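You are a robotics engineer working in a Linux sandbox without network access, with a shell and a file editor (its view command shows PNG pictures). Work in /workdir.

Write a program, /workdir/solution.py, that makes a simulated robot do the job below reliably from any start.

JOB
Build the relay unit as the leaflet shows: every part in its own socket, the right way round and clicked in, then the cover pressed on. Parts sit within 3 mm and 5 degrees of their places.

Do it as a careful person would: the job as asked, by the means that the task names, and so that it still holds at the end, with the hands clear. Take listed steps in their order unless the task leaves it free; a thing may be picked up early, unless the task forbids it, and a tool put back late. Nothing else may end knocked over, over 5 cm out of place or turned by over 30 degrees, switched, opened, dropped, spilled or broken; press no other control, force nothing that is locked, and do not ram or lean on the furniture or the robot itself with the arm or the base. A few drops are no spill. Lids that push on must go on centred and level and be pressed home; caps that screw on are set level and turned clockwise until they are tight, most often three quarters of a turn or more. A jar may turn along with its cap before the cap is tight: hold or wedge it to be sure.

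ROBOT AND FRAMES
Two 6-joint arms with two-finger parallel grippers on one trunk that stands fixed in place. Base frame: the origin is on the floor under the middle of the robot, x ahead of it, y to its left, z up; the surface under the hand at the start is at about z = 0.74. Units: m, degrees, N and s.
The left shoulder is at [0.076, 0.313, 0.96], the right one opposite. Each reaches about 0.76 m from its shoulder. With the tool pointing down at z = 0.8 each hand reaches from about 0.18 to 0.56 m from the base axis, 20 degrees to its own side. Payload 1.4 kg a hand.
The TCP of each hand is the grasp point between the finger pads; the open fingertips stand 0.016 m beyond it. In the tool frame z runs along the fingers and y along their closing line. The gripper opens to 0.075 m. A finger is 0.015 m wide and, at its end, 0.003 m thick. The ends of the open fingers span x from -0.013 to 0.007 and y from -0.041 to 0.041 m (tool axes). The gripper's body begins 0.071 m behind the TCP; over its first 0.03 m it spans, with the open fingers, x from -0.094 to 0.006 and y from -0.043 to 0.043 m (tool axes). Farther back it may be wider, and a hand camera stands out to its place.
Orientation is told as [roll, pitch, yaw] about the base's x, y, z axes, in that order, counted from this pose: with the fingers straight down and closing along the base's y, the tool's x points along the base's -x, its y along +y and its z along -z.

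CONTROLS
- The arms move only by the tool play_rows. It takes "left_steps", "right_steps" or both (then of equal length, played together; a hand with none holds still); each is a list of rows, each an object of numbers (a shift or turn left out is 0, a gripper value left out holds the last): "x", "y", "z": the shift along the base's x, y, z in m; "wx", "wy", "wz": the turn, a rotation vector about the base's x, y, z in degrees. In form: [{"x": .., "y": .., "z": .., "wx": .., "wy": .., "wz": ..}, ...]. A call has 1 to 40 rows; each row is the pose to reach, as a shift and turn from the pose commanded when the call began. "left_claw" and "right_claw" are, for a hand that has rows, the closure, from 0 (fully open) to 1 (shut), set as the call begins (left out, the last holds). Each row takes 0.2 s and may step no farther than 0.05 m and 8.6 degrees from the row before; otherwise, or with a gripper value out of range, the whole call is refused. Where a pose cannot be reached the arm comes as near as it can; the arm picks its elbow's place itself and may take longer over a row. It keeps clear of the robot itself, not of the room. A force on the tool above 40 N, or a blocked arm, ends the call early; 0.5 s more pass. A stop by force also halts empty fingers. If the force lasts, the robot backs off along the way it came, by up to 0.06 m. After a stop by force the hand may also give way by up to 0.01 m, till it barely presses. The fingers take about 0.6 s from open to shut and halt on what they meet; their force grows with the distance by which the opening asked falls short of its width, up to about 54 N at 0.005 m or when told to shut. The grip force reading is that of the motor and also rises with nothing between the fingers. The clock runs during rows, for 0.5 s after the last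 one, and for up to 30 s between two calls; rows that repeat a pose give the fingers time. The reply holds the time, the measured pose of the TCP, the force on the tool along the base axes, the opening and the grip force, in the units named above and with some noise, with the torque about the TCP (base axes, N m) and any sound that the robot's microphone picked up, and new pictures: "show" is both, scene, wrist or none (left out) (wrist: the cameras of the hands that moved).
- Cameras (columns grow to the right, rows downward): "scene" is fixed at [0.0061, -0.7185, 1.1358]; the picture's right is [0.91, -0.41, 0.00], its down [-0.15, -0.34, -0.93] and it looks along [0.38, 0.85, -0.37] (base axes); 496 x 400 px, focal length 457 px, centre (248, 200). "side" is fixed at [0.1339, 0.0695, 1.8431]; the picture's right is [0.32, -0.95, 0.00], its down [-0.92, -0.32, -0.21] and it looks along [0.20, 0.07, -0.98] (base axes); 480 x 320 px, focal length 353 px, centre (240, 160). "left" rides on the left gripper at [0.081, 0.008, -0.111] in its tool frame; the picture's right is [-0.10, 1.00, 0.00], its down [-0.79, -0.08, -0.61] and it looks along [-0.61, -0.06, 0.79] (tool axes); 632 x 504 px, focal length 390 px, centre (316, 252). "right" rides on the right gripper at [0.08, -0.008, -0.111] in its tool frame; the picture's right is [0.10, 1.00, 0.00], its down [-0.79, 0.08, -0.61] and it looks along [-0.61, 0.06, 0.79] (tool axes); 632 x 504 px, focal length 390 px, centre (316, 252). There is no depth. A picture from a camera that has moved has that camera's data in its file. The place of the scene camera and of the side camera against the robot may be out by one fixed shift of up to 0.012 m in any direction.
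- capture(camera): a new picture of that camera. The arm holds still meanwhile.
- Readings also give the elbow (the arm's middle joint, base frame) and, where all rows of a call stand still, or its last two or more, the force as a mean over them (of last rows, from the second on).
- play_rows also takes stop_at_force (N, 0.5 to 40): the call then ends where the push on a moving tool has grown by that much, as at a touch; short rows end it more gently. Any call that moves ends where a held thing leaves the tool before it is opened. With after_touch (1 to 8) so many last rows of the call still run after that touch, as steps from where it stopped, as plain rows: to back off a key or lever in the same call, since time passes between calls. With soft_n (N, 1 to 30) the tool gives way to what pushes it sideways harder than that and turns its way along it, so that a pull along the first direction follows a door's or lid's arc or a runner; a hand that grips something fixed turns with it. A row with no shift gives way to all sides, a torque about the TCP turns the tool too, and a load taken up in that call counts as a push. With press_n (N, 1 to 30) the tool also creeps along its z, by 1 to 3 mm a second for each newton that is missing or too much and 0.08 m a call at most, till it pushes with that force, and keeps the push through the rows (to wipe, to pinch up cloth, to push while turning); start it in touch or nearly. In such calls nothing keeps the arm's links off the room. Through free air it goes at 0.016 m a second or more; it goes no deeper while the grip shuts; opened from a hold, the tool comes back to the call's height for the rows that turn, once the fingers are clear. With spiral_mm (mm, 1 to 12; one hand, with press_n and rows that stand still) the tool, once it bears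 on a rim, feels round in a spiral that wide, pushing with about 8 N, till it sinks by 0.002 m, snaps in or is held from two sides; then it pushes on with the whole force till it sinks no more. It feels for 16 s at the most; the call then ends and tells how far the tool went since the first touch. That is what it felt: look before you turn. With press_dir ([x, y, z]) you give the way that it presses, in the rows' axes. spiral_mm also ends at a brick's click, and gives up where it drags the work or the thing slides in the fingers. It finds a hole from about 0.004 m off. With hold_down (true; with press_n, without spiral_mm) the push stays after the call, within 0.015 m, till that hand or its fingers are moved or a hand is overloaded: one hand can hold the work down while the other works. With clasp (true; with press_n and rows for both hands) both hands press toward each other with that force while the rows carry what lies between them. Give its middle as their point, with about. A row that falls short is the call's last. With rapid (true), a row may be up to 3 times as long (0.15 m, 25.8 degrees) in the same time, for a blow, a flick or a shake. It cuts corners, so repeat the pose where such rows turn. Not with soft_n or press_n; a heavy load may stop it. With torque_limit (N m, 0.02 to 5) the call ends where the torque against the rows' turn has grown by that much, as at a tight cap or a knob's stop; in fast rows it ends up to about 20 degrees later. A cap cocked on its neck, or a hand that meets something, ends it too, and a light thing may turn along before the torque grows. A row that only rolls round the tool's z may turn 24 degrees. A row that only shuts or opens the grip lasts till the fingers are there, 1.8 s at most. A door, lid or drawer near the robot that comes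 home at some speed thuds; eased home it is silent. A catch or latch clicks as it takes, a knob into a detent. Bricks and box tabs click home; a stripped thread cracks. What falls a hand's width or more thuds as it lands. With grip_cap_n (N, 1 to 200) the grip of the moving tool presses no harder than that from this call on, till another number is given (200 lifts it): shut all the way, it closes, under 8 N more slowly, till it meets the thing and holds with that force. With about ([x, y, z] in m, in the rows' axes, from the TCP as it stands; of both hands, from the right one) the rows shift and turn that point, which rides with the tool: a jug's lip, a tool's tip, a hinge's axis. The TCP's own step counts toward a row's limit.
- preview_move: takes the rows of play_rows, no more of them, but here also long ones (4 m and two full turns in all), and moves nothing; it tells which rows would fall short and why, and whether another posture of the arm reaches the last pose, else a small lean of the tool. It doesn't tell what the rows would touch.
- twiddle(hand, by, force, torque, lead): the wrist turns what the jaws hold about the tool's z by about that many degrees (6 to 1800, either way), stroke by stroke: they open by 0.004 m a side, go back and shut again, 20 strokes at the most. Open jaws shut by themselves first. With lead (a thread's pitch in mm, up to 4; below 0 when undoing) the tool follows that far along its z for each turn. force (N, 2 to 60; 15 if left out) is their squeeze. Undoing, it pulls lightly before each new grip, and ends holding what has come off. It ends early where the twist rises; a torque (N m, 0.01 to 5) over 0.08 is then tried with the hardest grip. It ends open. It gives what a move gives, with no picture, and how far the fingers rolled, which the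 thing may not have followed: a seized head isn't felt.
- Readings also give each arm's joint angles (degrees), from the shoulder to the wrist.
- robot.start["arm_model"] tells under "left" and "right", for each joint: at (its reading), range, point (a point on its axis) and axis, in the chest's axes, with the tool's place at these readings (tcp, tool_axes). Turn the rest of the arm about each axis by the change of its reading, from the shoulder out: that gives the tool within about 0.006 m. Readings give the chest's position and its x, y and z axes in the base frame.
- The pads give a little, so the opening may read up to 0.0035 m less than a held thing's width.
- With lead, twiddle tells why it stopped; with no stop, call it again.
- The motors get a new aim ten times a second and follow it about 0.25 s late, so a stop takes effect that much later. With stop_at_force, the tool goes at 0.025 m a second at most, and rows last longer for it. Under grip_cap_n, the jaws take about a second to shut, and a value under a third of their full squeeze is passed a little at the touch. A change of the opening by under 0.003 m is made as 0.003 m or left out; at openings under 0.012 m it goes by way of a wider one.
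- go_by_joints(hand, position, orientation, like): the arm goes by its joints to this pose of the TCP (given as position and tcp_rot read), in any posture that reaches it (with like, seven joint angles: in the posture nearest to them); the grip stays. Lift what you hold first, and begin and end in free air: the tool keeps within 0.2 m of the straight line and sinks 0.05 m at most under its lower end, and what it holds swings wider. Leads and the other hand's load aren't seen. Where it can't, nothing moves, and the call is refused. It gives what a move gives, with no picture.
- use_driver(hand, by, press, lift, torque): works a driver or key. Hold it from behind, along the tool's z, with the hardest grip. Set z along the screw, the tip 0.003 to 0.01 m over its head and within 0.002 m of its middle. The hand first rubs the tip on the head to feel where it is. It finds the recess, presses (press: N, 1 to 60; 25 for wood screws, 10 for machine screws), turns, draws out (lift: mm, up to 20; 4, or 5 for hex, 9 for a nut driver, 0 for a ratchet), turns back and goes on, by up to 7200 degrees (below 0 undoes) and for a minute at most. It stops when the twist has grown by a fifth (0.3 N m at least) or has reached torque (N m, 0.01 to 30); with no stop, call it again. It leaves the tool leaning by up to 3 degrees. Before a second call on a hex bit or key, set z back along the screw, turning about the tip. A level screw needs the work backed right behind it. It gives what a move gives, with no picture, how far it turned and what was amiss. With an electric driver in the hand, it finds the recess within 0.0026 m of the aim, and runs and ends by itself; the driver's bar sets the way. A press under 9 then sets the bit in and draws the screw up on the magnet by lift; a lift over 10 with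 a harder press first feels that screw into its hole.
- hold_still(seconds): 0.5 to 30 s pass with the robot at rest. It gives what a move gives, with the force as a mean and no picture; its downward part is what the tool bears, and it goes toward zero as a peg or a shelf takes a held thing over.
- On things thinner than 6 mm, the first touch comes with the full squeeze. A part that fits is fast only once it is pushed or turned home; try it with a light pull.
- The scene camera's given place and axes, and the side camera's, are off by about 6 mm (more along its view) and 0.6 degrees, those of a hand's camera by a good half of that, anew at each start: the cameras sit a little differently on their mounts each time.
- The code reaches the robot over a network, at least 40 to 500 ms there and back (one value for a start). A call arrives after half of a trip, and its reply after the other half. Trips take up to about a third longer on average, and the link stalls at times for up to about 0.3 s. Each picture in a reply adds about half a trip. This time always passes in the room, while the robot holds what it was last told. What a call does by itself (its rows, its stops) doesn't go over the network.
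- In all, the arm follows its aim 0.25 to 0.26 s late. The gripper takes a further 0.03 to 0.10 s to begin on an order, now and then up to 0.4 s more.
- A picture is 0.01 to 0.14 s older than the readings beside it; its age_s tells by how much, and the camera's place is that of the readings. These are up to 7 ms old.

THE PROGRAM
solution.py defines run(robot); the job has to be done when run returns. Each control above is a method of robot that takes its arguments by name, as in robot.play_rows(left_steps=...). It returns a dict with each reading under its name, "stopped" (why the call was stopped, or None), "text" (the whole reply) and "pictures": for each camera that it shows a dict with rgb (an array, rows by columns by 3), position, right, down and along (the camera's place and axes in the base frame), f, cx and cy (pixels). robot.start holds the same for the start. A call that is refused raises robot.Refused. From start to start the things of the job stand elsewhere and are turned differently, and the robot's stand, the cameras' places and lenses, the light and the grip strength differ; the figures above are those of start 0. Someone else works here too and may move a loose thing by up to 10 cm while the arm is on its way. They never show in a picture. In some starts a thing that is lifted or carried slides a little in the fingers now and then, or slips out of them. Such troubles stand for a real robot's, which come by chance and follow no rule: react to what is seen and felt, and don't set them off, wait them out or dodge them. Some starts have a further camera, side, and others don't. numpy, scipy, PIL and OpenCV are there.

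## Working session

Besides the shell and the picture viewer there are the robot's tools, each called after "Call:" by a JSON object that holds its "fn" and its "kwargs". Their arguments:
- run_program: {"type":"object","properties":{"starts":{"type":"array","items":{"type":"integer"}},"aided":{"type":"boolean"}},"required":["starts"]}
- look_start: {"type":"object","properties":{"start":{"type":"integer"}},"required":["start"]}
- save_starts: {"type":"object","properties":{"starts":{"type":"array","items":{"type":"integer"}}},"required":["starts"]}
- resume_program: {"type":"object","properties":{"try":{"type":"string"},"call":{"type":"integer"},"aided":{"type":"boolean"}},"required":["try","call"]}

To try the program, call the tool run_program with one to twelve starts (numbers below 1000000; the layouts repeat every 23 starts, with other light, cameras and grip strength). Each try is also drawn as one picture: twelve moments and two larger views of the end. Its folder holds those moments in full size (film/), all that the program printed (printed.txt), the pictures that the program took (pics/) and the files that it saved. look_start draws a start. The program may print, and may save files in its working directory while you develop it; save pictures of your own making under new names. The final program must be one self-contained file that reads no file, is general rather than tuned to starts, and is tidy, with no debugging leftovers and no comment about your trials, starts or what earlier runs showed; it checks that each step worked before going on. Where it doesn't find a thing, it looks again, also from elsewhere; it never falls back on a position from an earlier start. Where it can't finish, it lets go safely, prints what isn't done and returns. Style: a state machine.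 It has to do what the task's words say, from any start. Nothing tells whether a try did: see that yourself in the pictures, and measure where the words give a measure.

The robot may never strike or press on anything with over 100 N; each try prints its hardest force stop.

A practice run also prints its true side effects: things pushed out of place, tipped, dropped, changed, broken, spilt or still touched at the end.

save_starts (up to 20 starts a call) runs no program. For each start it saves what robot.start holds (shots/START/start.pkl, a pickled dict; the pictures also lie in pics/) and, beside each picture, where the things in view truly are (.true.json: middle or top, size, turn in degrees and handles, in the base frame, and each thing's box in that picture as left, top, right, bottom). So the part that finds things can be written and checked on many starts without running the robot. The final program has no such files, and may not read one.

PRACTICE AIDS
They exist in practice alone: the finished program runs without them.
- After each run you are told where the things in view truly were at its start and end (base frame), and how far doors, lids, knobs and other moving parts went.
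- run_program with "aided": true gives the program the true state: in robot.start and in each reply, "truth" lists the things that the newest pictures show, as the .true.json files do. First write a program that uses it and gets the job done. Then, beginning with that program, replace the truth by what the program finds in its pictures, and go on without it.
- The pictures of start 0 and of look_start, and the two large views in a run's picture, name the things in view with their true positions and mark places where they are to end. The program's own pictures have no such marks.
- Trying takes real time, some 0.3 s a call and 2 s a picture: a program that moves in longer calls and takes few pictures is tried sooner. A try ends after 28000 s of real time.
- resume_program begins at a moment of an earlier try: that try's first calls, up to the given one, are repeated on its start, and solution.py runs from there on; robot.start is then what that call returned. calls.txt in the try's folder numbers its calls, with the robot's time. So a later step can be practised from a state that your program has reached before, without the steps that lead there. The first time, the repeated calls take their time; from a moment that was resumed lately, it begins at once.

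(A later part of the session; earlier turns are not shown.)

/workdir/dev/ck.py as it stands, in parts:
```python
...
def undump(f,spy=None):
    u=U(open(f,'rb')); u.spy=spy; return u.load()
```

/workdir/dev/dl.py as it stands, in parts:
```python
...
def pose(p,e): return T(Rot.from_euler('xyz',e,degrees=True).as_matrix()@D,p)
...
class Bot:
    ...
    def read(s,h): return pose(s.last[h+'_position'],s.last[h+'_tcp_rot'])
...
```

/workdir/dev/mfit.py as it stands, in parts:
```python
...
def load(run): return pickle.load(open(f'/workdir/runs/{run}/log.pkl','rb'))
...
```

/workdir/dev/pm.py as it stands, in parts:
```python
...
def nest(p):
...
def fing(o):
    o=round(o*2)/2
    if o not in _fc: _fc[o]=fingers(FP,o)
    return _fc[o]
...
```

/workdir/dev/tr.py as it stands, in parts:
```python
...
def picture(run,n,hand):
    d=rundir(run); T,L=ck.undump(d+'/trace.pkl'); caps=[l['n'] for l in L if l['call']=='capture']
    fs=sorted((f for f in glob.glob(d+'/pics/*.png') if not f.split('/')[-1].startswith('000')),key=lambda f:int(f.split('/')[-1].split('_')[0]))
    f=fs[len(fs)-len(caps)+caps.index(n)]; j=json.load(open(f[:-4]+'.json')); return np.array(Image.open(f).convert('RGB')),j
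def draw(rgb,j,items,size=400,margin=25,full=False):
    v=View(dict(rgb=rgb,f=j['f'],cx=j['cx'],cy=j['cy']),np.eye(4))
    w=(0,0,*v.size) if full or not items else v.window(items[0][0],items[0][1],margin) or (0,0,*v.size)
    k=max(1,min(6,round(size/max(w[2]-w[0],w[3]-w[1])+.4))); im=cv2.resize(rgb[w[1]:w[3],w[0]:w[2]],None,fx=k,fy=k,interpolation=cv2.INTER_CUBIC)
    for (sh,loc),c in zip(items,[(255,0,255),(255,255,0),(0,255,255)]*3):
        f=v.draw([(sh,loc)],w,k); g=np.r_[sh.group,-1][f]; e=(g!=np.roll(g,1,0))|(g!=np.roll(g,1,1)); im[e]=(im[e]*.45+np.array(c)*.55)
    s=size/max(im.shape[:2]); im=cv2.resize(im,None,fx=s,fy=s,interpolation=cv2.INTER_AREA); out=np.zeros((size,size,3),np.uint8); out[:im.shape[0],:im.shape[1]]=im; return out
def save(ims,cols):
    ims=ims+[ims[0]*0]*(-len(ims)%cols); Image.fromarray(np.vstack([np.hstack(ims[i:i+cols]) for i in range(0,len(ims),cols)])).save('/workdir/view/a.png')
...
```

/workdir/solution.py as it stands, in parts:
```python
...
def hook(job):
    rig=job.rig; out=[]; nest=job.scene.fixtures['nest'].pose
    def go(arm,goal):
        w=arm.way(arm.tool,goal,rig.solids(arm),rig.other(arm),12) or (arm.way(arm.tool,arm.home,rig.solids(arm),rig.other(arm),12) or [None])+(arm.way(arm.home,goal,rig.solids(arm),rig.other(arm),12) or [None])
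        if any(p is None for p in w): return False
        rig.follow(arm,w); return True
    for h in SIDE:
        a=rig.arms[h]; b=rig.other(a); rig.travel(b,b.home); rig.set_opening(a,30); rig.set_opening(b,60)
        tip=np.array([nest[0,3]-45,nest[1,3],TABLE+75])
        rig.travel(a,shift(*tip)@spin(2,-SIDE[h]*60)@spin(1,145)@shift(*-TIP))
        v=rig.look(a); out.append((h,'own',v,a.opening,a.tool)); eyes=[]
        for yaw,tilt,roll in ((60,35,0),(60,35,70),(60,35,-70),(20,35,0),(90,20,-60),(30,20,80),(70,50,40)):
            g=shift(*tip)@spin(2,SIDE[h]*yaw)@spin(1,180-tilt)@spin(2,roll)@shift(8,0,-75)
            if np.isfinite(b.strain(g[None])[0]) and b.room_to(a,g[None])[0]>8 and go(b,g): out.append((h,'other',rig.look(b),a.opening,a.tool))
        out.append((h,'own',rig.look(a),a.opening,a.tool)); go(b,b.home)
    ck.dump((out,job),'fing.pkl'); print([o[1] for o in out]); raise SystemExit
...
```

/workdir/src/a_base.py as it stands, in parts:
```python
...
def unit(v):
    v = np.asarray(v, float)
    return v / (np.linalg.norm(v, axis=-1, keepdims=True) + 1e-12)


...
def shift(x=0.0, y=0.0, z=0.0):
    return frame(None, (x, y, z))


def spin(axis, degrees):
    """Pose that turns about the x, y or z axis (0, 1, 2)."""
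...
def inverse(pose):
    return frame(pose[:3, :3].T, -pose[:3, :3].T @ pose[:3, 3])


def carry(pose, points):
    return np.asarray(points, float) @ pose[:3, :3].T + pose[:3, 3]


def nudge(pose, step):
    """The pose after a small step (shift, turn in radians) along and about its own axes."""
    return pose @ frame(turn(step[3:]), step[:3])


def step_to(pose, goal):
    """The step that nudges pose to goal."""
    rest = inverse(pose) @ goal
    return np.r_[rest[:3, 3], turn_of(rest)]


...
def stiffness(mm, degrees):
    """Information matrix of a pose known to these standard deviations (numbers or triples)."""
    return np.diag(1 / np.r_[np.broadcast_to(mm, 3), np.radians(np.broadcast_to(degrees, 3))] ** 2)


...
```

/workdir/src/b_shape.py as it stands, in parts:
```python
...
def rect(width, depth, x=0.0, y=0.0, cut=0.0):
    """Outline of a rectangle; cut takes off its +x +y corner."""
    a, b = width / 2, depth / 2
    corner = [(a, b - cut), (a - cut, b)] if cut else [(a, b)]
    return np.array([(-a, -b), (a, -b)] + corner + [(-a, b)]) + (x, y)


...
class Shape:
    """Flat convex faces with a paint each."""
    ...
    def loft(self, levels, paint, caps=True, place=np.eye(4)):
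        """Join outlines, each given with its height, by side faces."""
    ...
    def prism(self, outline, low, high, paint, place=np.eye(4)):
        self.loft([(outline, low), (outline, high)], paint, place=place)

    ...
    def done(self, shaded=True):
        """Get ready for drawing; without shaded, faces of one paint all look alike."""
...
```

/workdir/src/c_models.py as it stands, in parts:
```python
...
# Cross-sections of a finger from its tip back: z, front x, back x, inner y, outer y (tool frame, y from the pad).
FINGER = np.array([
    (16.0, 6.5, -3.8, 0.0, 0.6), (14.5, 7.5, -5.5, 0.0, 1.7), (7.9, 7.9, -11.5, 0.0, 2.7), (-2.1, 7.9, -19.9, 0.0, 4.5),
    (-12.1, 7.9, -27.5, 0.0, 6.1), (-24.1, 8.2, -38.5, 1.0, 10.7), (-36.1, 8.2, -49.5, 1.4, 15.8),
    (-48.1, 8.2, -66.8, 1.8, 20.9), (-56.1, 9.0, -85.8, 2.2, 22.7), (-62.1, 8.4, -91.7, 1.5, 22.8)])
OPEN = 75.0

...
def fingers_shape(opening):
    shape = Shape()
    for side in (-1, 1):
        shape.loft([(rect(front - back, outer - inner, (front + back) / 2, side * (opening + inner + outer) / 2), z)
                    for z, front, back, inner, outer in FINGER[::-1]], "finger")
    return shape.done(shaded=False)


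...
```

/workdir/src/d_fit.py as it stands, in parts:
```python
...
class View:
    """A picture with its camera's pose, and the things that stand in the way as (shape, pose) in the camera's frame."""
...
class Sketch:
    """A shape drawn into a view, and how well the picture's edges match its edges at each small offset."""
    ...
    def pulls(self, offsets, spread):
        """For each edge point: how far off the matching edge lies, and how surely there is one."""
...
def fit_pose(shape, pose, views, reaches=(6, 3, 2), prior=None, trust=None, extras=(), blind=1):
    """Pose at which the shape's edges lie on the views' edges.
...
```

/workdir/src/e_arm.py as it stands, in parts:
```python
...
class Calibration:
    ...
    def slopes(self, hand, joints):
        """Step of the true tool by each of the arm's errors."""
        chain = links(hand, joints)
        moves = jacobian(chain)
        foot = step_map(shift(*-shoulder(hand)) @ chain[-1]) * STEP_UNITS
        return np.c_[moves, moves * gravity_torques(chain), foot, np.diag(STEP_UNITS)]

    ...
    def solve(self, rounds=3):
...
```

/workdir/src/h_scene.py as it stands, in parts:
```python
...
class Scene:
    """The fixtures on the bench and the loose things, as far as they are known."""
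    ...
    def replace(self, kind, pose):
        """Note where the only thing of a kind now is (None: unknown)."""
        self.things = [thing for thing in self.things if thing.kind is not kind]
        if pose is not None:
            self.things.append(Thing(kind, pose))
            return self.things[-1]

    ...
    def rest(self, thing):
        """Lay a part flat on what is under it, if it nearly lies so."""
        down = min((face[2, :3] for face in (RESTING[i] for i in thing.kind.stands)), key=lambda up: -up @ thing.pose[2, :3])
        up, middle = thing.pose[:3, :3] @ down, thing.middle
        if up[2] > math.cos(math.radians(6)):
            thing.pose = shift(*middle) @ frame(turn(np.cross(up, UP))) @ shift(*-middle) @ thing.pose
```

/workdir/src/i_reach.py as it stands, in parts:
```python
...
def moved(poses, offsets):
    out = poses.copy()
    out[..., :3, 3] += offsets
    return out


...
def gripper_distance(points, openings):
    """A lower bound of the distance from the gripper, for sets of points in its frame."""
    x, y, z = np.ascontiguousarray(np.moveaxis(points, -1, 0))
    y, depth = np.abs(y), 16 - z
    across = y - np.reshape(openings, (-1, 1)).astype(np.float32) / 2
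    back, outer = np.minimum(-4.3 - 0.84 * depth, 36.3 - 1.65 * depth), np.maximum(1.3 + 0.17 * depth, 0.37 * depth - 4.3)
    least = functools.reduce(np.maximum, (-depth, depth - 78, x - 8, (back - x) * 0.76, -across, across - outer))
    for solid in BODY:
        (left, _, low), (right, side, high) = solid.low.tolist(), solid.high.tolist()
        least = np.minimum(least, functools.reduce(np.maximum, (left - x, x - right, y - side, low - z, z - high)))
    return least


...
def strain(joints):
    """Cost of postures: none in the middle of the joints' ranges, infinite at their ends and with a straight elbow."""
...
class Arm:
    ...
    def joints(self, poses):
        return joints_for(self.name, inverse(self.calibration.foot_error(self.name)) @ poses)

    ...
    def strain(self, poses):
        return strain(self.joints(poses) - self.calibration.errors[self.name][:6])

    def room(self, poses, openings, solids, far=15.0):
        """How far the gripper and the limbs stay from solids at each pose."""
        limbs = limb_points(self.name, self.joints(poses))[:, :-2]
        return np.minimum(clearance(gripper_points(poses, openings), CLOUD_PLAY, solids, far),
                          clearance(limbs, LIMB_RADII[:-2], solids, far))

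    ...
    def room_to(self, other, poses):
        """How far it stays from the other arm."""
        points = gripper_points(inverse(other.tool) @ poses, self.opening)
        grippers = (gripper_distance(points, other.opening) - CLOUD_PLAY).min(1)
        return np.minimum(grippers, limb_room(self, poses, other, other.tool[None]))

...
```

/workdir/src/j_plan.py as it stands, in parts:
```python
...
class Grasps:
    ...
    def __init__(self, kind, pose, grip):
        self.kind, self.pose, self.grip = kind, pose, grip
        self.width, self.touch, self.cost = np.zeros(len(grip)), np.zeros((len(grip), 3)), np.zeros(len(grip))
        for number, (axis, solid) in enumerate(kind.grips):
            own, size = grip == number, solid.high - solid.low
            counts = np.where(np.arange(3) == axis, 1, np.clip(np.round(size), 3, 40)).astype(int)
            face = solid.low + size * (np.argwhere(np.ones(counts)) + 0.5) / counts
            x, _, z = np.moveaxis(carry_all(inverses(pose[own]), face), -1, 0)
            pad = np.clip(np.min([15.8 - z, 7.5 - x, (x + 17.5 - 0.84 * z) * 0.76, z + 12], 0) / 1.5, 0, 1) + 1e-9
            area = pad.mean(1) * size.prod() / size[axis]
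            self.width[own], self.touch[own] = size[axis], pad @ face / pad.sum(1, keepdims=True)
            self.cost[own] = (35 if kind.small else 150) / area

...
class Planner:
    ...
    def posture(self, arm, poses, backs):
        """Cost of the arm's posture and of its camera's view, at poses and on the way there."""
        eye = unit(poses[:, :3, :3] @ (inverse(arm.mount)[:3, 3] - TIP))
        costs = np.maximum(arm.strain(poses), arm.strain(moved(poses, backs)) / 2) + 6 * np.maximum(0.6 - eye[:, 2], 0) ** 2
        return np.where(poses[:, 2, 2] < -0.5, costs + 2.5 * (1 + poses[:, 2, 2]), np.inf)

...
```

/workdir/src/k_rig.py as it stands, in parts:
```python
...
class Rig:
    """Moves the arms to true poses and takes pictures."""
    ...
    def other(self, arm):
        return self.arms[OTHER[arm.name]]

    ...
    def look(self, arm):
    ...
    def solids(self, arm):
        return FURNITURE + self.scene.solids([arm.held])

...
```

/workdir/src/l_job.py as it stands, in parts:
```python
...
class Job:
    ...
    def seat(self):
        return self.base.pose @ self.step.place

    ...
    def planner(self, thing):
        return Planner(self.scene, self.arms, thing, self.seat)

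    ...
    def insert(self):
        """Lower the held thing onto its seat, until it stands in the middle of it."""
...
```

Call:
{"fn": "resume_program", "kwargs": {"try": "017_start1", "call": 69, "aided": true}}

```text
start 1: the program ran to its end; ended at 115 s after 14 calls; force stops 0; side effects: none; picture: runs/021_start1/film.png
truly, at the start (base frame, m): relay board middle [0.343, 0.224, 0.769], turned -97.0 degrees; orange relay middle [0.404, 0.448, 0.746], turned 36.0 degrees; red fuse middle [0.582, -0.049, 0.742], turned -61.0 degrees; terminal block middle [0.577, -0.273, 0.748], turned -138.0 degrees; blue relay middle [0.498, 0.286, 0.763], turned -94.0 degrees; yellow fuse middle [0.489, -0.355, 0.75], turned -113.0 degrees; terminal block middle [0.433, -0.249, 0.755], turned -74.0 degrees; blue relay middle [0.536, 0.236, 0.754], turned 93.0 degrees; blue fuse middle [0.476, -0.154, 0.747], turned 52.0 degrees; terminal block middle [0.329, -0.071, 0.748], turned 83.0 degrees; orange relay middle [0.501, 0.334, 0.763], turned -94.0 degrees; green fuse middle [0.572, 0.055, 0.742], turned -80.0 degrees; terminal block middle [0.573, -0.317, 0.747], turned -44.0 degrees; radio module middle [0.57, 0.32, 0.756], turned 79.0 degrees; heat sink middle [0.57, 0.156, 0.75], turned 109.0 degrees; clear cover middle [0.304, -0.269, 0.763], turned -115.0 degrees
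truly, at the end (base frame, m): relay board middle [0.433, 0.0, 0.775], turned -90.0 degrees; orange relay middle [0.404, 0.448, 0.746], turned 36.0 degrees; red fuse middle [0.582, -0.049, 0.742], turned -61.0 degrees; terminal block middle [0.577, -0.273, 0.748], turned -138.0 degrees; blue relay middle [0.498, 0.286, 0.763], turned -94.0 degrees; yellow fuse middle [0.489, -0.355, 0.75], turned -113.0 degrees; terminal block middle [0.433, -0.249, 0.755], turned -74.0 degrees; blue relay middle [0.536, 0.236, 0.754], turned 93.0 degrees; blue fuse middle [0.476, -0.154, 0.747], turned 52.0 degrees; terminal block middle [0.329, -0.071, 0.748], turned 83.0 degrees; orange relay middle [0.501, 0.334, 0.763], turned -94.0 degrees; green fuse middle [0.572, 0.055, 0.742], turned -80.0 degrees; terminal block middle [0.573, -0.317, 0.747], turned -44.0 degrees; radio module middle [0.57, 0.32, 0.756], turned 79.0 degrees; heat sink middle [0.57, 0.156, 0.75], turned 109.0 degrees; clear cover middle [0.304, -0.269, 0.763], turned -115.0 degrees
['own', 'own', 'own', 'own']
calls 83 troubles 0 done x--------------- 7s
```

```bash
cd /workdir/dev; cat > t34.py <<'EOF'
import sys; sys.path.insert(0,'/workdir/dev'); import ck,tr
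from l_job import *
np.set_printoptions(precision=1,suppress=True,linewidth=170)
out,job=ck.undump('/workdir/runs/021_start1/fing.pkl'); sc=job.scene; B=job.steps[0].thing.pose; N=sc.fixtures['nest'].pose
both=Shape().add(BOARD.shape).add(NEST.shape,inverse(B)@N).done()
ims=[]
for h in SIDE:
    O=[o for o in out if o[0]==h]; F=fingers_shape(round(O[0][3]*2)/2); tool=O[0][4]
    for _,k,v,op,t in O:
        f=fit_pose(both,B,[v],(12,6,3,2),extras=[(F,tool)] if k=='other' else []); v.pose=B@inverse(f.pose)@v.pose; v.q=f.quality; v.smaller={}
    own=O[0][2].pose@O[0][2].mount; print(h,'own twice',step_to(own,O[-1][2].pose@O[0][2].mount)/STEP_UNITS,'vs calib',step_to(own,tool)/STEP_UNITS,[round(o[2].q,2) for o in O])
    V=[o[2] for o in O if o[1]=='other' and o[2].q>.7]
    f=fit_pose(F,own,V,(12,6,3,2),own,stiffness(10,3)); print('   all',len(V),'q %.2f'%f.quality,step_to(own@shift(*TIP),f.pose@shift(*TIP))/STEP_UNITS)
    for v in V[:4]:
        rgb=v.rgb; j=dict(f=v.focal,cx=v.centre[0]+.5,cy=v.centre[1]+.5); tipbox=Shape(); tipbox.prism(rect(.01,30),5,5.01,'black'); tipbox.done()
        ims.append(tr.draw(rgb,j,[(tipbox,inverse(v.pose)@own),(F,inverse(v.pose)@own)],330,45))
tr.save(ims,4)
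EOF
python t34.py
```

```text
left own twice [ 0.  0. -0.  0. -0.  0.] vs calib [-0.5 -0.   1.3  0.2  0.1 -0.1] [np.float64(0.83), np.float64(0.84)]
   all 0 q 0.00 [0. 0. 0. 0. 0. 0.]
right own twice [ 0. -0. -0. -0.  0. -0.] vs calib [-1.5  2.9  0.5 -0.4  0.2 -0.2] [np.float64(0.82), np.float64(0.82)]
   all 0 q 0.00 [0. 0. 0. 0. 0. 0.]Traceback (most recent call last):
  File "/workdir/dev/t34.py", line 17, in <module>
    tr.save(ims,4)
    ~~~~~~~^^^^^^^
  File "/workdir/dev/tr.py", line 18, in save
    ims=ims+[ims[0]*0]*(-len(ims)%cols); Image.fromarray(np.vstack([np.hstack(ims[i:i+cols]) for i in range(0,len(ims),cols)])).save('/workdir/view/a.png')
             ~~~^^^
IndexError: list index out of range
```

View /workdir/view/a.png

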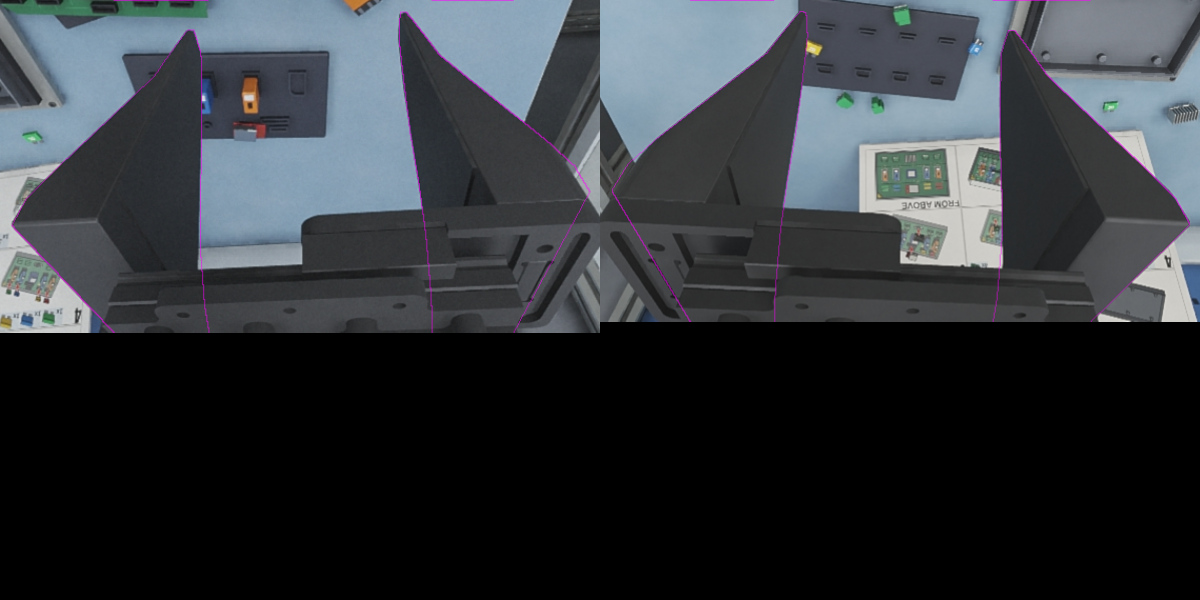

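```bash
cd /workdir; python - <<'EOF'
s=open('solution.py').read()
i=s.index("        for yaw,tilt,roll in"); j=s.index("        out.append((h,'own',rig.look(a)")
s=s[:i]+'''        G=np.array([shift(*tip)@spin(2,SIDE[h]*yaw)@spin(1,180-tilt)@spin(2,roll)@shift(20,0,-70) for yaw in range(0,121,20) for tilt in range(20,71,10) for roll in range(-180,180,30)])
        G=G[np.isfinite(b.strain(G))]; G=G[(b.room_to(a,G)>12)&(b.room(G,60,rig.solids(b),30)>15)]; E=(G@inverse(b.mount))[:,:3,3]; seen=[v.pose[:3,3]]; G=G[E[:,2]>TABLE+150]; E=E[E[:,2]>TABLE+150]
        for i in range(6):
            k=np.argmax(np.min([np.linalg.norm(E-e,axis=1) for e in seen],0)); seen.append(E[k])
            if go(b,G[k]): out.append((h,'other',rig.look(b),a.opening,a.tool))
'''+s[j:]
s=s.replace("spin(2,-SIDE[h]*60)@spin(1,145)","spin(2,-SIDE[h]*65)@spin(1,135)@spin(2,SIDE[h]*-60)").replace("TABLE+75","TABLE+85")
open('solution.py','w').write(s)
EOF
sed -i 's/021_start1/022_start1/' dev/t34.py; python - <<'EOF'
import sys; sys.path.insert(0,'/workdir/dev'); import ck
from l_job import *
job,_,_=ck.undump('/workdir/runs/017_start1/ck/69_choose.pkl'); rig=job.rig; nest=job.scene.fixtures['nest'].pose
for h in SIDE:
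    a=rig.arms[h]; b=rig.other(a); tip=np.array([nest[0,3]-45,nest[1,3],TABLE+85]); g=shift(*tip)@spin(2,-SIDE[h]*65)@spin(1,135)@spin(2,SIDE[h]*-60)@shift(*-TIP); a.reading=g; a.opening=30
    G=np.array([shift(*tip)@spin(2,SIDE[h]*yaw)@spin(1,180-tilt)@spin(2,roll)@shift(20,0,-70) for yaw in range(0,121,20) for tilt in range(20,71,10) for roll in range(-180,180,30)])
    G=G[np.isfinite(b.strain(G))]; print(a.strain(g[None]),a.room(g[None],30,rig.solids(a),30),len(G),(b.room_to(a,G)>12).sum(),((b.room_to(a,G)>12)&(b.room(G,60,rig.solids(b),30)>15)).sum())
EOF
```

```text
[0.] [29] 318 165 123
[0.] [28] 326 211 168
```

Call:
{"fn": "resume_program", "kwargs": {"try": "017_start1", "call": 69, "aided": true}}

```text
start 1: the program ran to its end; ended at 180 s after 41 calls; force stops 0; side effects: none; picture: runs/022_start1/film.png
truly, at the start (base frame, m): relay board middle [0.343, 0.224, 0.769], turned -97.0 degrees; orange relay middle [0.404, 0.448, 0.746], turned 36.0 degrees; red fuse middle [0.582, -0.049, 0.742], turned -61.0 degrees; terminal block middle [0.577, -0.273, 0.748], turned -138.0 degrees; blue relay middle [0.498, 0.286, 0.763], turned -94.0 degrees; yellow fuse middle [0.489, -0.355, 0.75], turned -113.0 degrees; terminal block middle [0.433, -0.249, 0.755], turned -74.0 degrees; blue relay middle [0.536, 0.236, 0.754], turned 93.0 degrees; blue fuse middle [0.476, -0.154, 0.747], turned 52.0 degrees; terminal block middle [0.329, -0.071, 0.748], turned 83.0 degrees; orange relay middle [0.501, 0.334, 0.763], turned -94.0 degrees; green fuse middle [0.572, 0.055, 0.742], turned -80.0 degrees; terminal block middle [0.573, -0.317, 0.747], turned -44.0 degrees; radio module middle [0.57, 0.32, 0.756], turned 79.0 degrees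; heat sink middle [0.57, 0.156, 0.75], turned 109.0 degrees; clear cover middle [0.304, -0.269, 0.763], turned -115.0 degrees
truly, at the end (base frame, m): relay board middle [0.433, 0.0, 0.775], turned -90.0 degrees; orange relay middle [0.404, 0.448, 0.746], turned 36.0 degrees; red fuse middle [0.582, -0.049, 0.742], turned -61.0 degrees; terminal block middle [0.577, -0.273, 0.748], turned -138.0 degrees; blue relay middle [0.498, 0.286, 0.763], turned -94.0 degrees; yellow fuse middle [0.489, -0.355, 0.75], turned -113.0 degrees; terminal block middle [0.433, -0.249, 0.755], turned -74.0 degrees; blue relay middle [0.536, 0.236, 0.754], turned 93.0 degrees; blue fuse middle [0.476, -0.154, 0.747], turned 52.0 degrees; terminal block middle [0.329, -0.071, 0.748], turned 83.0 degrees; orange relay middle [0.501, 0.334, 0.763], turned -94.0 degrees; green fuse middle [0.572, 0.055, 0.742], turned -80.0 degrees; terminal block middle [0.573, -0.317, 0.747], turned -44.0 degrees; radio module middle [0.57, 0.32, 0.756], turned 79.0 degrees; heat sink middle [0.57, 0.156, 0.75], turned 109.0 degrees; clear cover middle [0.304, -0.269, 0.763], turned -115.0 degrees
['own', 'other', 'other', 'other', 'other', 'other', 'other', 'own', 'own', 'other', 'other', 'other', 'other', 'other', 'other', 'own']
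calls 110 troubles 0 done x--------------- 27s
```

```bash
cd /workdir/dev; python t34.py
```

```text
left own twice [ 0.6 -0.1  0.4 -0.1  0.1 -0. ] vs calib [ 0.4 -0.7  2.   0.3  0.2 -0.1] [np.float64(0.82), np.float64(0.86), np.float64(0.81), np.float64(0.77), np.float64(0.81), np.float64(0.83), np.float64(0.83), np.float64(0.79)]
   all 6 q 0.65 [-0.6  0.2  3.4 -0.9  1.2 -0.4]
right own twice [ 0.9  0.2  0.3 -0.   0.1 -0. ] vs calib [ 1.9  3.4  0.9 -0.2  0.5  0.2] [np.float64(0.79), np.float64(0.82), np.float64(0.79), np.float64(0.76), np.float64(0.81), np.float64(0.8), np.float64(0.82), np.float64(0.78)]
   all 6 q 0.70 [-0.2  0.3  1.9  0.7  1.4  0.8]
```

View /workdir/view/a.png

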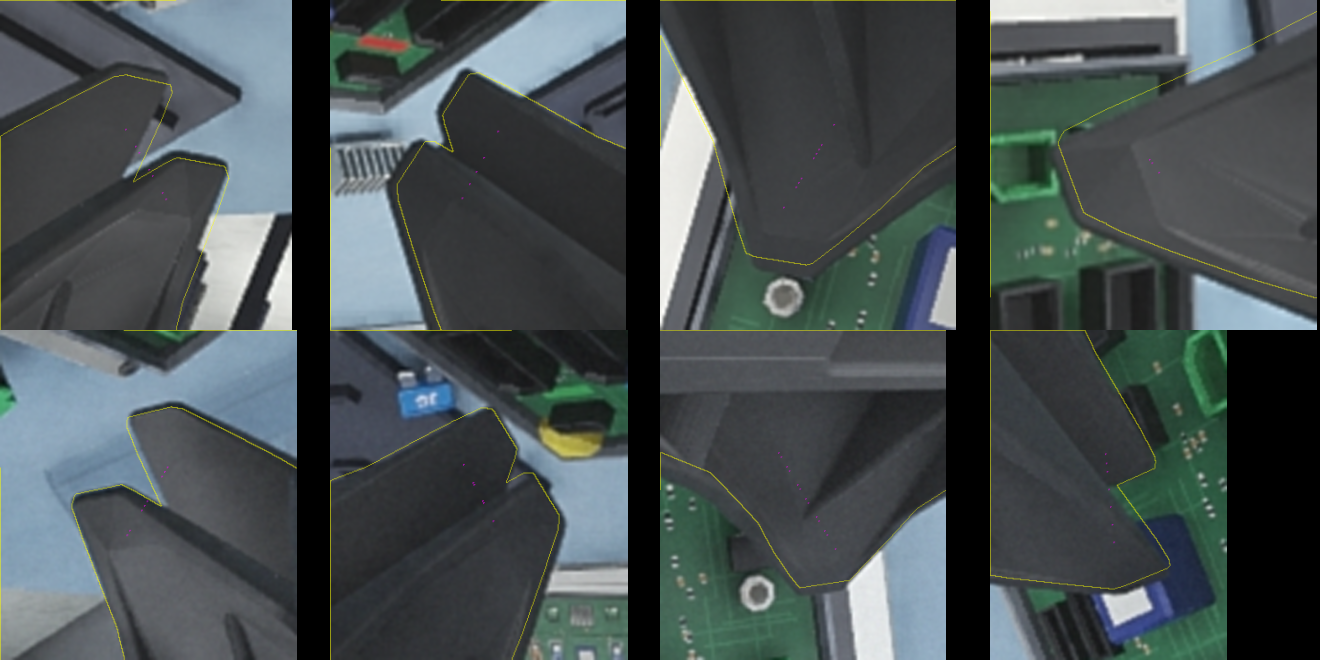

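```bash
cd /workdir/dev; cat > t35.py <<'EOF'
import sys,json; sys.argv=[0,'017_start1']
from t31 import *
import tr,c_models
from PIL import Image
out,_=ck.undump('/workdir/runs/022_start1/fing.pkl'); sc=job.scene; B=_.steps[0].thing.pose; N=sc.fixtures['nest'].pose
both=Shape().add(BOARD.shape).add(NEST.shape,inverse(B)@N).done()
for h,k,v,op,t in out:
    f=fit_pose(both,B,[v],(12,6,3,2),extras=[(fingers_shape(30),t)] if k=='other' else []); v.pose=B@inverse(f.pose)@v.pose; v.smaller={}
F0=FINGER.copy()
def V(rgb,j): return View(dict(rgb=rgb,f=j['f'],cx=j['cx'],cy=j['cy']),np.eye(4))
for g,s in ((0,1),(1.2,1.016),(0.8,1.016),(1.6,1.02)):
    FINGER[:]=F0*s+np.array([16,1.4,1.4,0,0])*(1-s); fingers_shape.cache_clear(); print('gap',g,'scale',s)
    for h in SIDE:
        a=job.arms[h]; f=d+f'/pics/000_{h}.png'; v=V(np.array(Image.open(f).convert('RGB')),json.load(open(f[:-4]+'.json'))); v.blockers=[(PALM,a.mount)]
        M=fit_pose(fingers_shape(75+g),a.mount,[v],(6,3,2,2),a.nominal_mount,stiffness(3,.3),blind=0); ray=unit(carry(M.pose,TIP)); res=[]
        for n,op in {'left':((34,0),(37,38.1),(69,29.4),(108,19),(379,12.6)),'right':((209,19),(287,33),(525,23.8))}[h]:
            v=V(*tr.picture('017_start1',n,h)); v.blockers=[(PALM,a.mount)]
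            f=fit_pose(fingers_shape(op+g),M.pose,[v],(6,3,2),a.nominal_mount,stiffness(3,.3),blind=0); res.append((carry(f.pose,TIP)-carry(M.pose,TIP))@ray)
        O=[o for o in out if o[0]==h]; own=O[0][2].pose@M.pose
        f=fit_pose(fingers_shape(30+g),own,[o[2] for o in O if o[1]=='other'],(12,6,3,2),own,stiffness(10,3))
        print('  ',h,'q %.2f'%M.quality,step_to(a.nominal_mount,M.pose)/STEP_UNITS,'depth at small openings',np.array(res),'stereo q %.2f'%f.quality,step_to(own@shift(*TIP),f.pose@shift(*TIP))/STEP_UNITS)
EOF
python t35.py
```

```text
gap 0 scale 1
   left q 0.91 [-3.3 -2.8  0.4  0.1 -0.1 -0. ] depth at small openings [-1.3 -1.5 -2.6 -5.5 -5.2] stereo q 0.67 [ 0.1 -0.1  2.6 -0.5  2.  -0.4]
   right q 0.91 [-0.4  1.5 -1.6 -0.   0.2  0.2] depth at small openings [-3.8 -2.1 -2.9] stereo q 0.70 [-0.2  0.   1.7  0.8  1.4  0.9]
gap 1.2 scale 1.016
   left q 0.91 [-4.6 -3.   2.5  0.1 -0.1 -0. ] depth at small openings [ 1.6  1.4 -0.2 -0.4 -1.5] stereo q 0.67 [ 1.7  0.6  0.3 -1.1  2.4 -1. ]
   right q 0.91 [-1.7  1.7  0.4 -0.   0.2  0.2] depth at small openings [0.5 0.6 1.6] stereo q 0.65 [ 1.3 -2.   0.3  1.8  1.3  0.5]
gap 0.8 scale 1.016
   left q 0.90 [-4.2 -2.9  1.8  0.1 -0.1  0. ] depth at small openings [ 1.3  0.2 -0.8 -1.8 -2.2] stereo q 0.66 [ 1.2  0.4  1.1 -1.   2.3 -1. ]
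   right q 0.91 [-1.3  1.7 -0.3 -0.   0.2  0.2] depth at small openings [-0.2 -0.5 -0.1] stereo q 0.66 [ 0.9 -1.7  1.   1.7  1.3  0.5]
gap 1.6 scale 1.02
   left q 0.90 [-5.1 -3.1  3.1  0.1 -0.1 -0. ] depth at small openings [ 2.4  2.   1.2  0.6 -0.5] stereo q 0.66 [ 2.2  1.1 -0.4 -1.4  2.4 -1.2]
   right q 0.91 [-2.1  1.8  1.  -0.   0.2  0.2] depth at small openings [2.  1.7 2.4] stereo q 0.63 [ 1.9 -2.8 -0.2  2.   1.3  0.1]
```

```bash
cd /workdir/dev; cat > t36.py <<'EOF'
exec(open('t35.py').read().split('for g,s in')[0])
# joint fit of the finger table, gap and both mounts
Z=np.array([16,14.5,8,-2,-12,-24,-36,-48,-56,-62.]); s=1.016; T0=F0*s+np.array([16,1.4,1.4,0,0])*(1-s); T0[:,3:]+=.6
def shape(T,op):
    sh=Shape()
    for side in (-1,1): sh.loft([(rect(f-b,o-i,(f+b)/2,side*(op+i+o)/2),z) for z,f,b,i,o in T[::-1]],'finger')
    return sh
def edges(T,op,ref):
    c=np.array(shape(T,op).polygons); a=np.roll(c,-1,1); real=np.linalg.norm(np.roll(ref.corners,-1,1)-ref.corners,axis=2)>1e-6; return c[real],a[real]
obs=[]; M={}
for h in SIDE:
    a=job.arms[h]; M[h]=moved(a.mount,2.4*unit(carry(a.mount,TIP))); f=d+f'/pics/000_{h}.png'; obs.append((h,V(np.array(Image.open(f).convert('RGB')),json.load(open(f[:-4]+'.json'))),75,np.eye(4),2))
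    for n,op in {'left':((34,0),(37,38.1),(69,29.4),(108,19)),'right':((209,19),(287,33),(525,23.8))}[h]: obs.append((h,V(*tr.picture('017_start1',n,h)),op,np.eye(4),1))
    for o in obs:
        if o[0]==h: o[1].blockers=[(PALM,a.mount)]
    O=[o for o in out if o[0]==h]
    for o in O[1:-1]: obs.append((h,o[2],30,O[0][2].pose,1))
T=T0.copy(); free=[(i,j) for i in range(10) for j in range(1,5)]; D=np.zeros((len(obs),6))
for it,reach in enumerate((6,6,4,3,3,2,2,2)):
    n=len(free)+12+6*len(obs); A=np.zeros((n,n)); b=np.zeros(n); qs=[]
    for k,(h,v,op,base,w) in enumerate(obs):
        sh=shape(T,op).done(False); P=nudge(base@M[h],D[k]); S=Sketch(v,sh,P,reach,True)
        off,sl=S.slopes(P); gaps,sure=S.pulls(off,max(.7,reach*.35)); qs.append(sure@S.strength/S.strength.sum()); J=np.zeros((S.count,n))
        for m,(i,j) in enumerate(free):
            T2=T.copy(); T2[i,j]+=.05; e0,e1=edges(T2,op,sh); J[:,m]=((S.points*0+e0[S.edge]+S.share*(e1-e0)[S.edge]-S.points)*sl[:,:3]).sum(1)/.05
        c=len(free)+6*list(SIDE).index(h); J[:,c:c+6]=sl; c=len(free)+12+6*k; J[:,c:c+6]=sl
        W=w*sure**2*.2; A+=(J.T*W)@J; b+=J.T@(W*gaps*1.2); K=stiffness(.4,.15) if base[2,3] else stiffness(.01,.01); A[c:c+6,c:c+6]+=K; b[c:c+6]-=K@D[k]
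    for m,(i,j) in enumerate(free): A[m,m]+=1/1.0**2; b[m]-=(T-T0)[i,j]/1.0**2
    for i,h in enumerate(SIDE):
        c=len(free)+6*i; K=stiffness(3,.25); A[c:c+6,c:c+6]+=K; b[c:c+6]+=K@step_to(M[h],job.arms[h].nominal_mount)
    x=np.linalg.solve(A,b)
    for m,(i,j) in enumerate(free): T[i,j]+=x[m]
    T[:,4]=np.maximum(T[:,4],T[:,3]+.4)
    for i,h in enumerate(SIDE): M[h]=nudge(M[h],x[len(free)+6*i:][:6])
    D+=x[len(free)+12:].reshape(-1,6)
print(np.round(qs,2).tolist()); print(np.c_[T,T-T0]); print([step_to(job.arms[h].nominal_mount,M[h])/STEP_UNITS for h in SIDE]); print((D/STEP_UNITS)[[o[3][2,3]>0 for o in obs]].mean(0))
np.save('finger.npy',T)
EOF
python t36.py
```

```text
[0.9, 0.29, 0.9, 0.87, 0.88, 0.76, 0.9, 0.63, 0.64, 0.68, 0.88, 0.91, 0.9, 0.91, 0.92, 0.75, 0.85, 0.69, 0.65, 0.54, 0.87]
[[ 16.    6.5  -3.4   0.7   1.2   0.   -0.1   0.5   0.1   0. ]
 [ 14.5   7.5  -4.1   0.1   2.7   0.   -0.1   1.5  -0.5   0.3]
 [  7.8   8.3 -10.1   0.1   3.4   0.    0.3   1.6  -0.5   0. ]
 [ -2.4   8.1 -19.2   0.3   5.4   0.    0.1   1.   -0.3   0.2]
 [-12.5   8.1 -28.3   1.    7.2   0.    0.1  -0.4   0.4   0.4]
 [-24.7   8.2 -39.4   1.7  12.1   0.   -0.1  -0.2   0.1   0.6]
 [-36.9   8.  -52.1   2.2  17.4   0.   -0.3  -1.8   0.2   0.7]
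 [-49.1   7.7 -69.4   2.   22.7   0.   -0.6  -1.5  -0.4   0.9]
 [-57.3   8.6 -86.6   3.2  24.5   0.   -0.5   0.6   0.4   0.9]
 [-63.3   7.9 -93.4   4.8  22.    0.   -0.6  -0.2   2.7  -1.7]]
[array([-5. , -2.9,  2.7, -0. ,  0. ,  0.1]), array([-1.8,  1.7,  0.1,  0.1,  0.3,  0.1])]
[-0.  0.  0.  0.  0.  0.]
```

```bash
cd /workdir; python - <<'EOF'
p='src/c_models.py'; s=open(p).read()
i=s.index("FINGER = np.array(["); j=s.index("OPEN = 75.0")
s=s[:i]+'''FINGER = np.array([
    (16.0, 6.5, -3.4, 0.5, 1.3), (14.5, 7.5, -4.3, 0.3, 2.7), (7.8, 8.2, -10.1, 0.3, 3.5), (-2.4, 8.1, -19.2, 0.3, 5.4),
    (-12.5, 8.1, -28.3, 1.0, 7.2), (-24.7, 8.2, -39.4, 1.7, 12.1), (-36.9, 8.0, -52.1, 2.2, 17.4),
    (-49.1, 7.8, -69.4, 2.2, 22.7), (-57.3, 8.6, -86.6, 3.0, 24.5), (-63.3, 8.0, -93.4, 3.0, 23.5)])
'''+s[j:]
open(p,'w').write(s)
EOF
cat > dev/t37.py <<'EOF'
import sys,pickle; sys.path.insert(0,'/workdir/dev'); import ck
from l_job import *
np.set_printoptions(precision=2,suppress=True,linewidth=170)
class R: pass
D=[]
for s in range(40):
    r=R(); r.start=pickle.load(open(f'/workdir/shots/{s}/start.pkl','rb')); rig=Rig(r,Scene())
    D.append([step_to(a.nominal_mount,a.mount)/STEP_UNITS for a in rig.arms.values()])
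D=np.array(D); print(D.mean(0)); print(D.std(0)); print(np.abs(D).max(0)); ray=np.array([-.53,0,.85]); print((D[...,:3]@ray).std(0),(D[...,:3]@[.85,0,.53]).std(0))
EOF
python dev/t37.py
```

```text
[[-1.69 -0.13  1.3  -0.07 -0.08 -0.19]
 [-1.59 -0.33  0.7   0.14 -0.02  0.11]]
[[3.01 2.   3.51 0.18 0.24 0.18]
 [3.15 2.24 4.21 0.19 0.18 0.16]]
[[ 9.52  3.99 13.52  0.5   0.57  0.66]
 [ 8.25  5.65  9.58  0.57  0.4   0.47]]
[4.15 4.93] [2.06 1.85]
```

```bash
cd /workdir; python - <<'EOF'
p='src/i_reach.py'; s=open(p).read()
s=s.replace("np.minimum(-4.3 - 0.84 * depth, 36.3 - 1.65 * depth), np.maximum(1.3 + 0.17 * depth, 0.37 * depth - 4.3)","np.minimum(-3.2 - 0.89 * depth, 36.3 - 1.65 * depth), np.maximum(2.1 + 0.175 * depth, 0.42 * depth - 4.8)")
open(p,'w').write(s)
p='src/j_plan.py'; s=open(p).read()
s=s.replace("(x + 17.5 - 0.84 * z) * 0.76","(x + 17.3 - 0.89 * z) * 0.76")
open(p,'w').write(s)
p='src/h_scene.py'; s=open(p).read()
s=s.replace("if up[2] > math.cos(math.radians(6)):","if up[2] > math.cos(math.radians(6 if thing.kind.small else 1.5)):")
open(p,'w').write(s)
EOF
python - <<'EOF'
import sys; sys.path.insert(0,'/workdir/dev'); import ck
from l_job import *
np.set_printoptions(precision=1,suppress=True,linewidth=170)
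job,_,_=ck.undump('/workdir/runs/017_start4/ck/51_recover.pkl'); a=job.arms['left']; P=job.planner(job.thing); g=job.seat@a.grasp.pose
print(a.grasp.pose,a.joints(g),a.joints(moved(g,35*UP)),a.strain(g[None]),P.posture(a,g[None],35*UP),a.room(g[None],28,P.solids),a.joints(a.tool),job.seat[:3,3])
EOF
```

```text
[[-0.  -1.   0.  -0.1]
 [-1.   0.   0.2 -7.6]
 [-0.2 -0.  -1.  20.5]
 [ 0.   0.   0.   1. ]] [-35.7  73.9  33.   66.    4.6 -33.8] [-35.6  75.4  22.1  75.4   4.6 -33.7] [2.6] [inf] [8.4] [ -8.8  23.7 118.8  40.3 -15.1  92.5] [486.1 -11.4 763.6]
```

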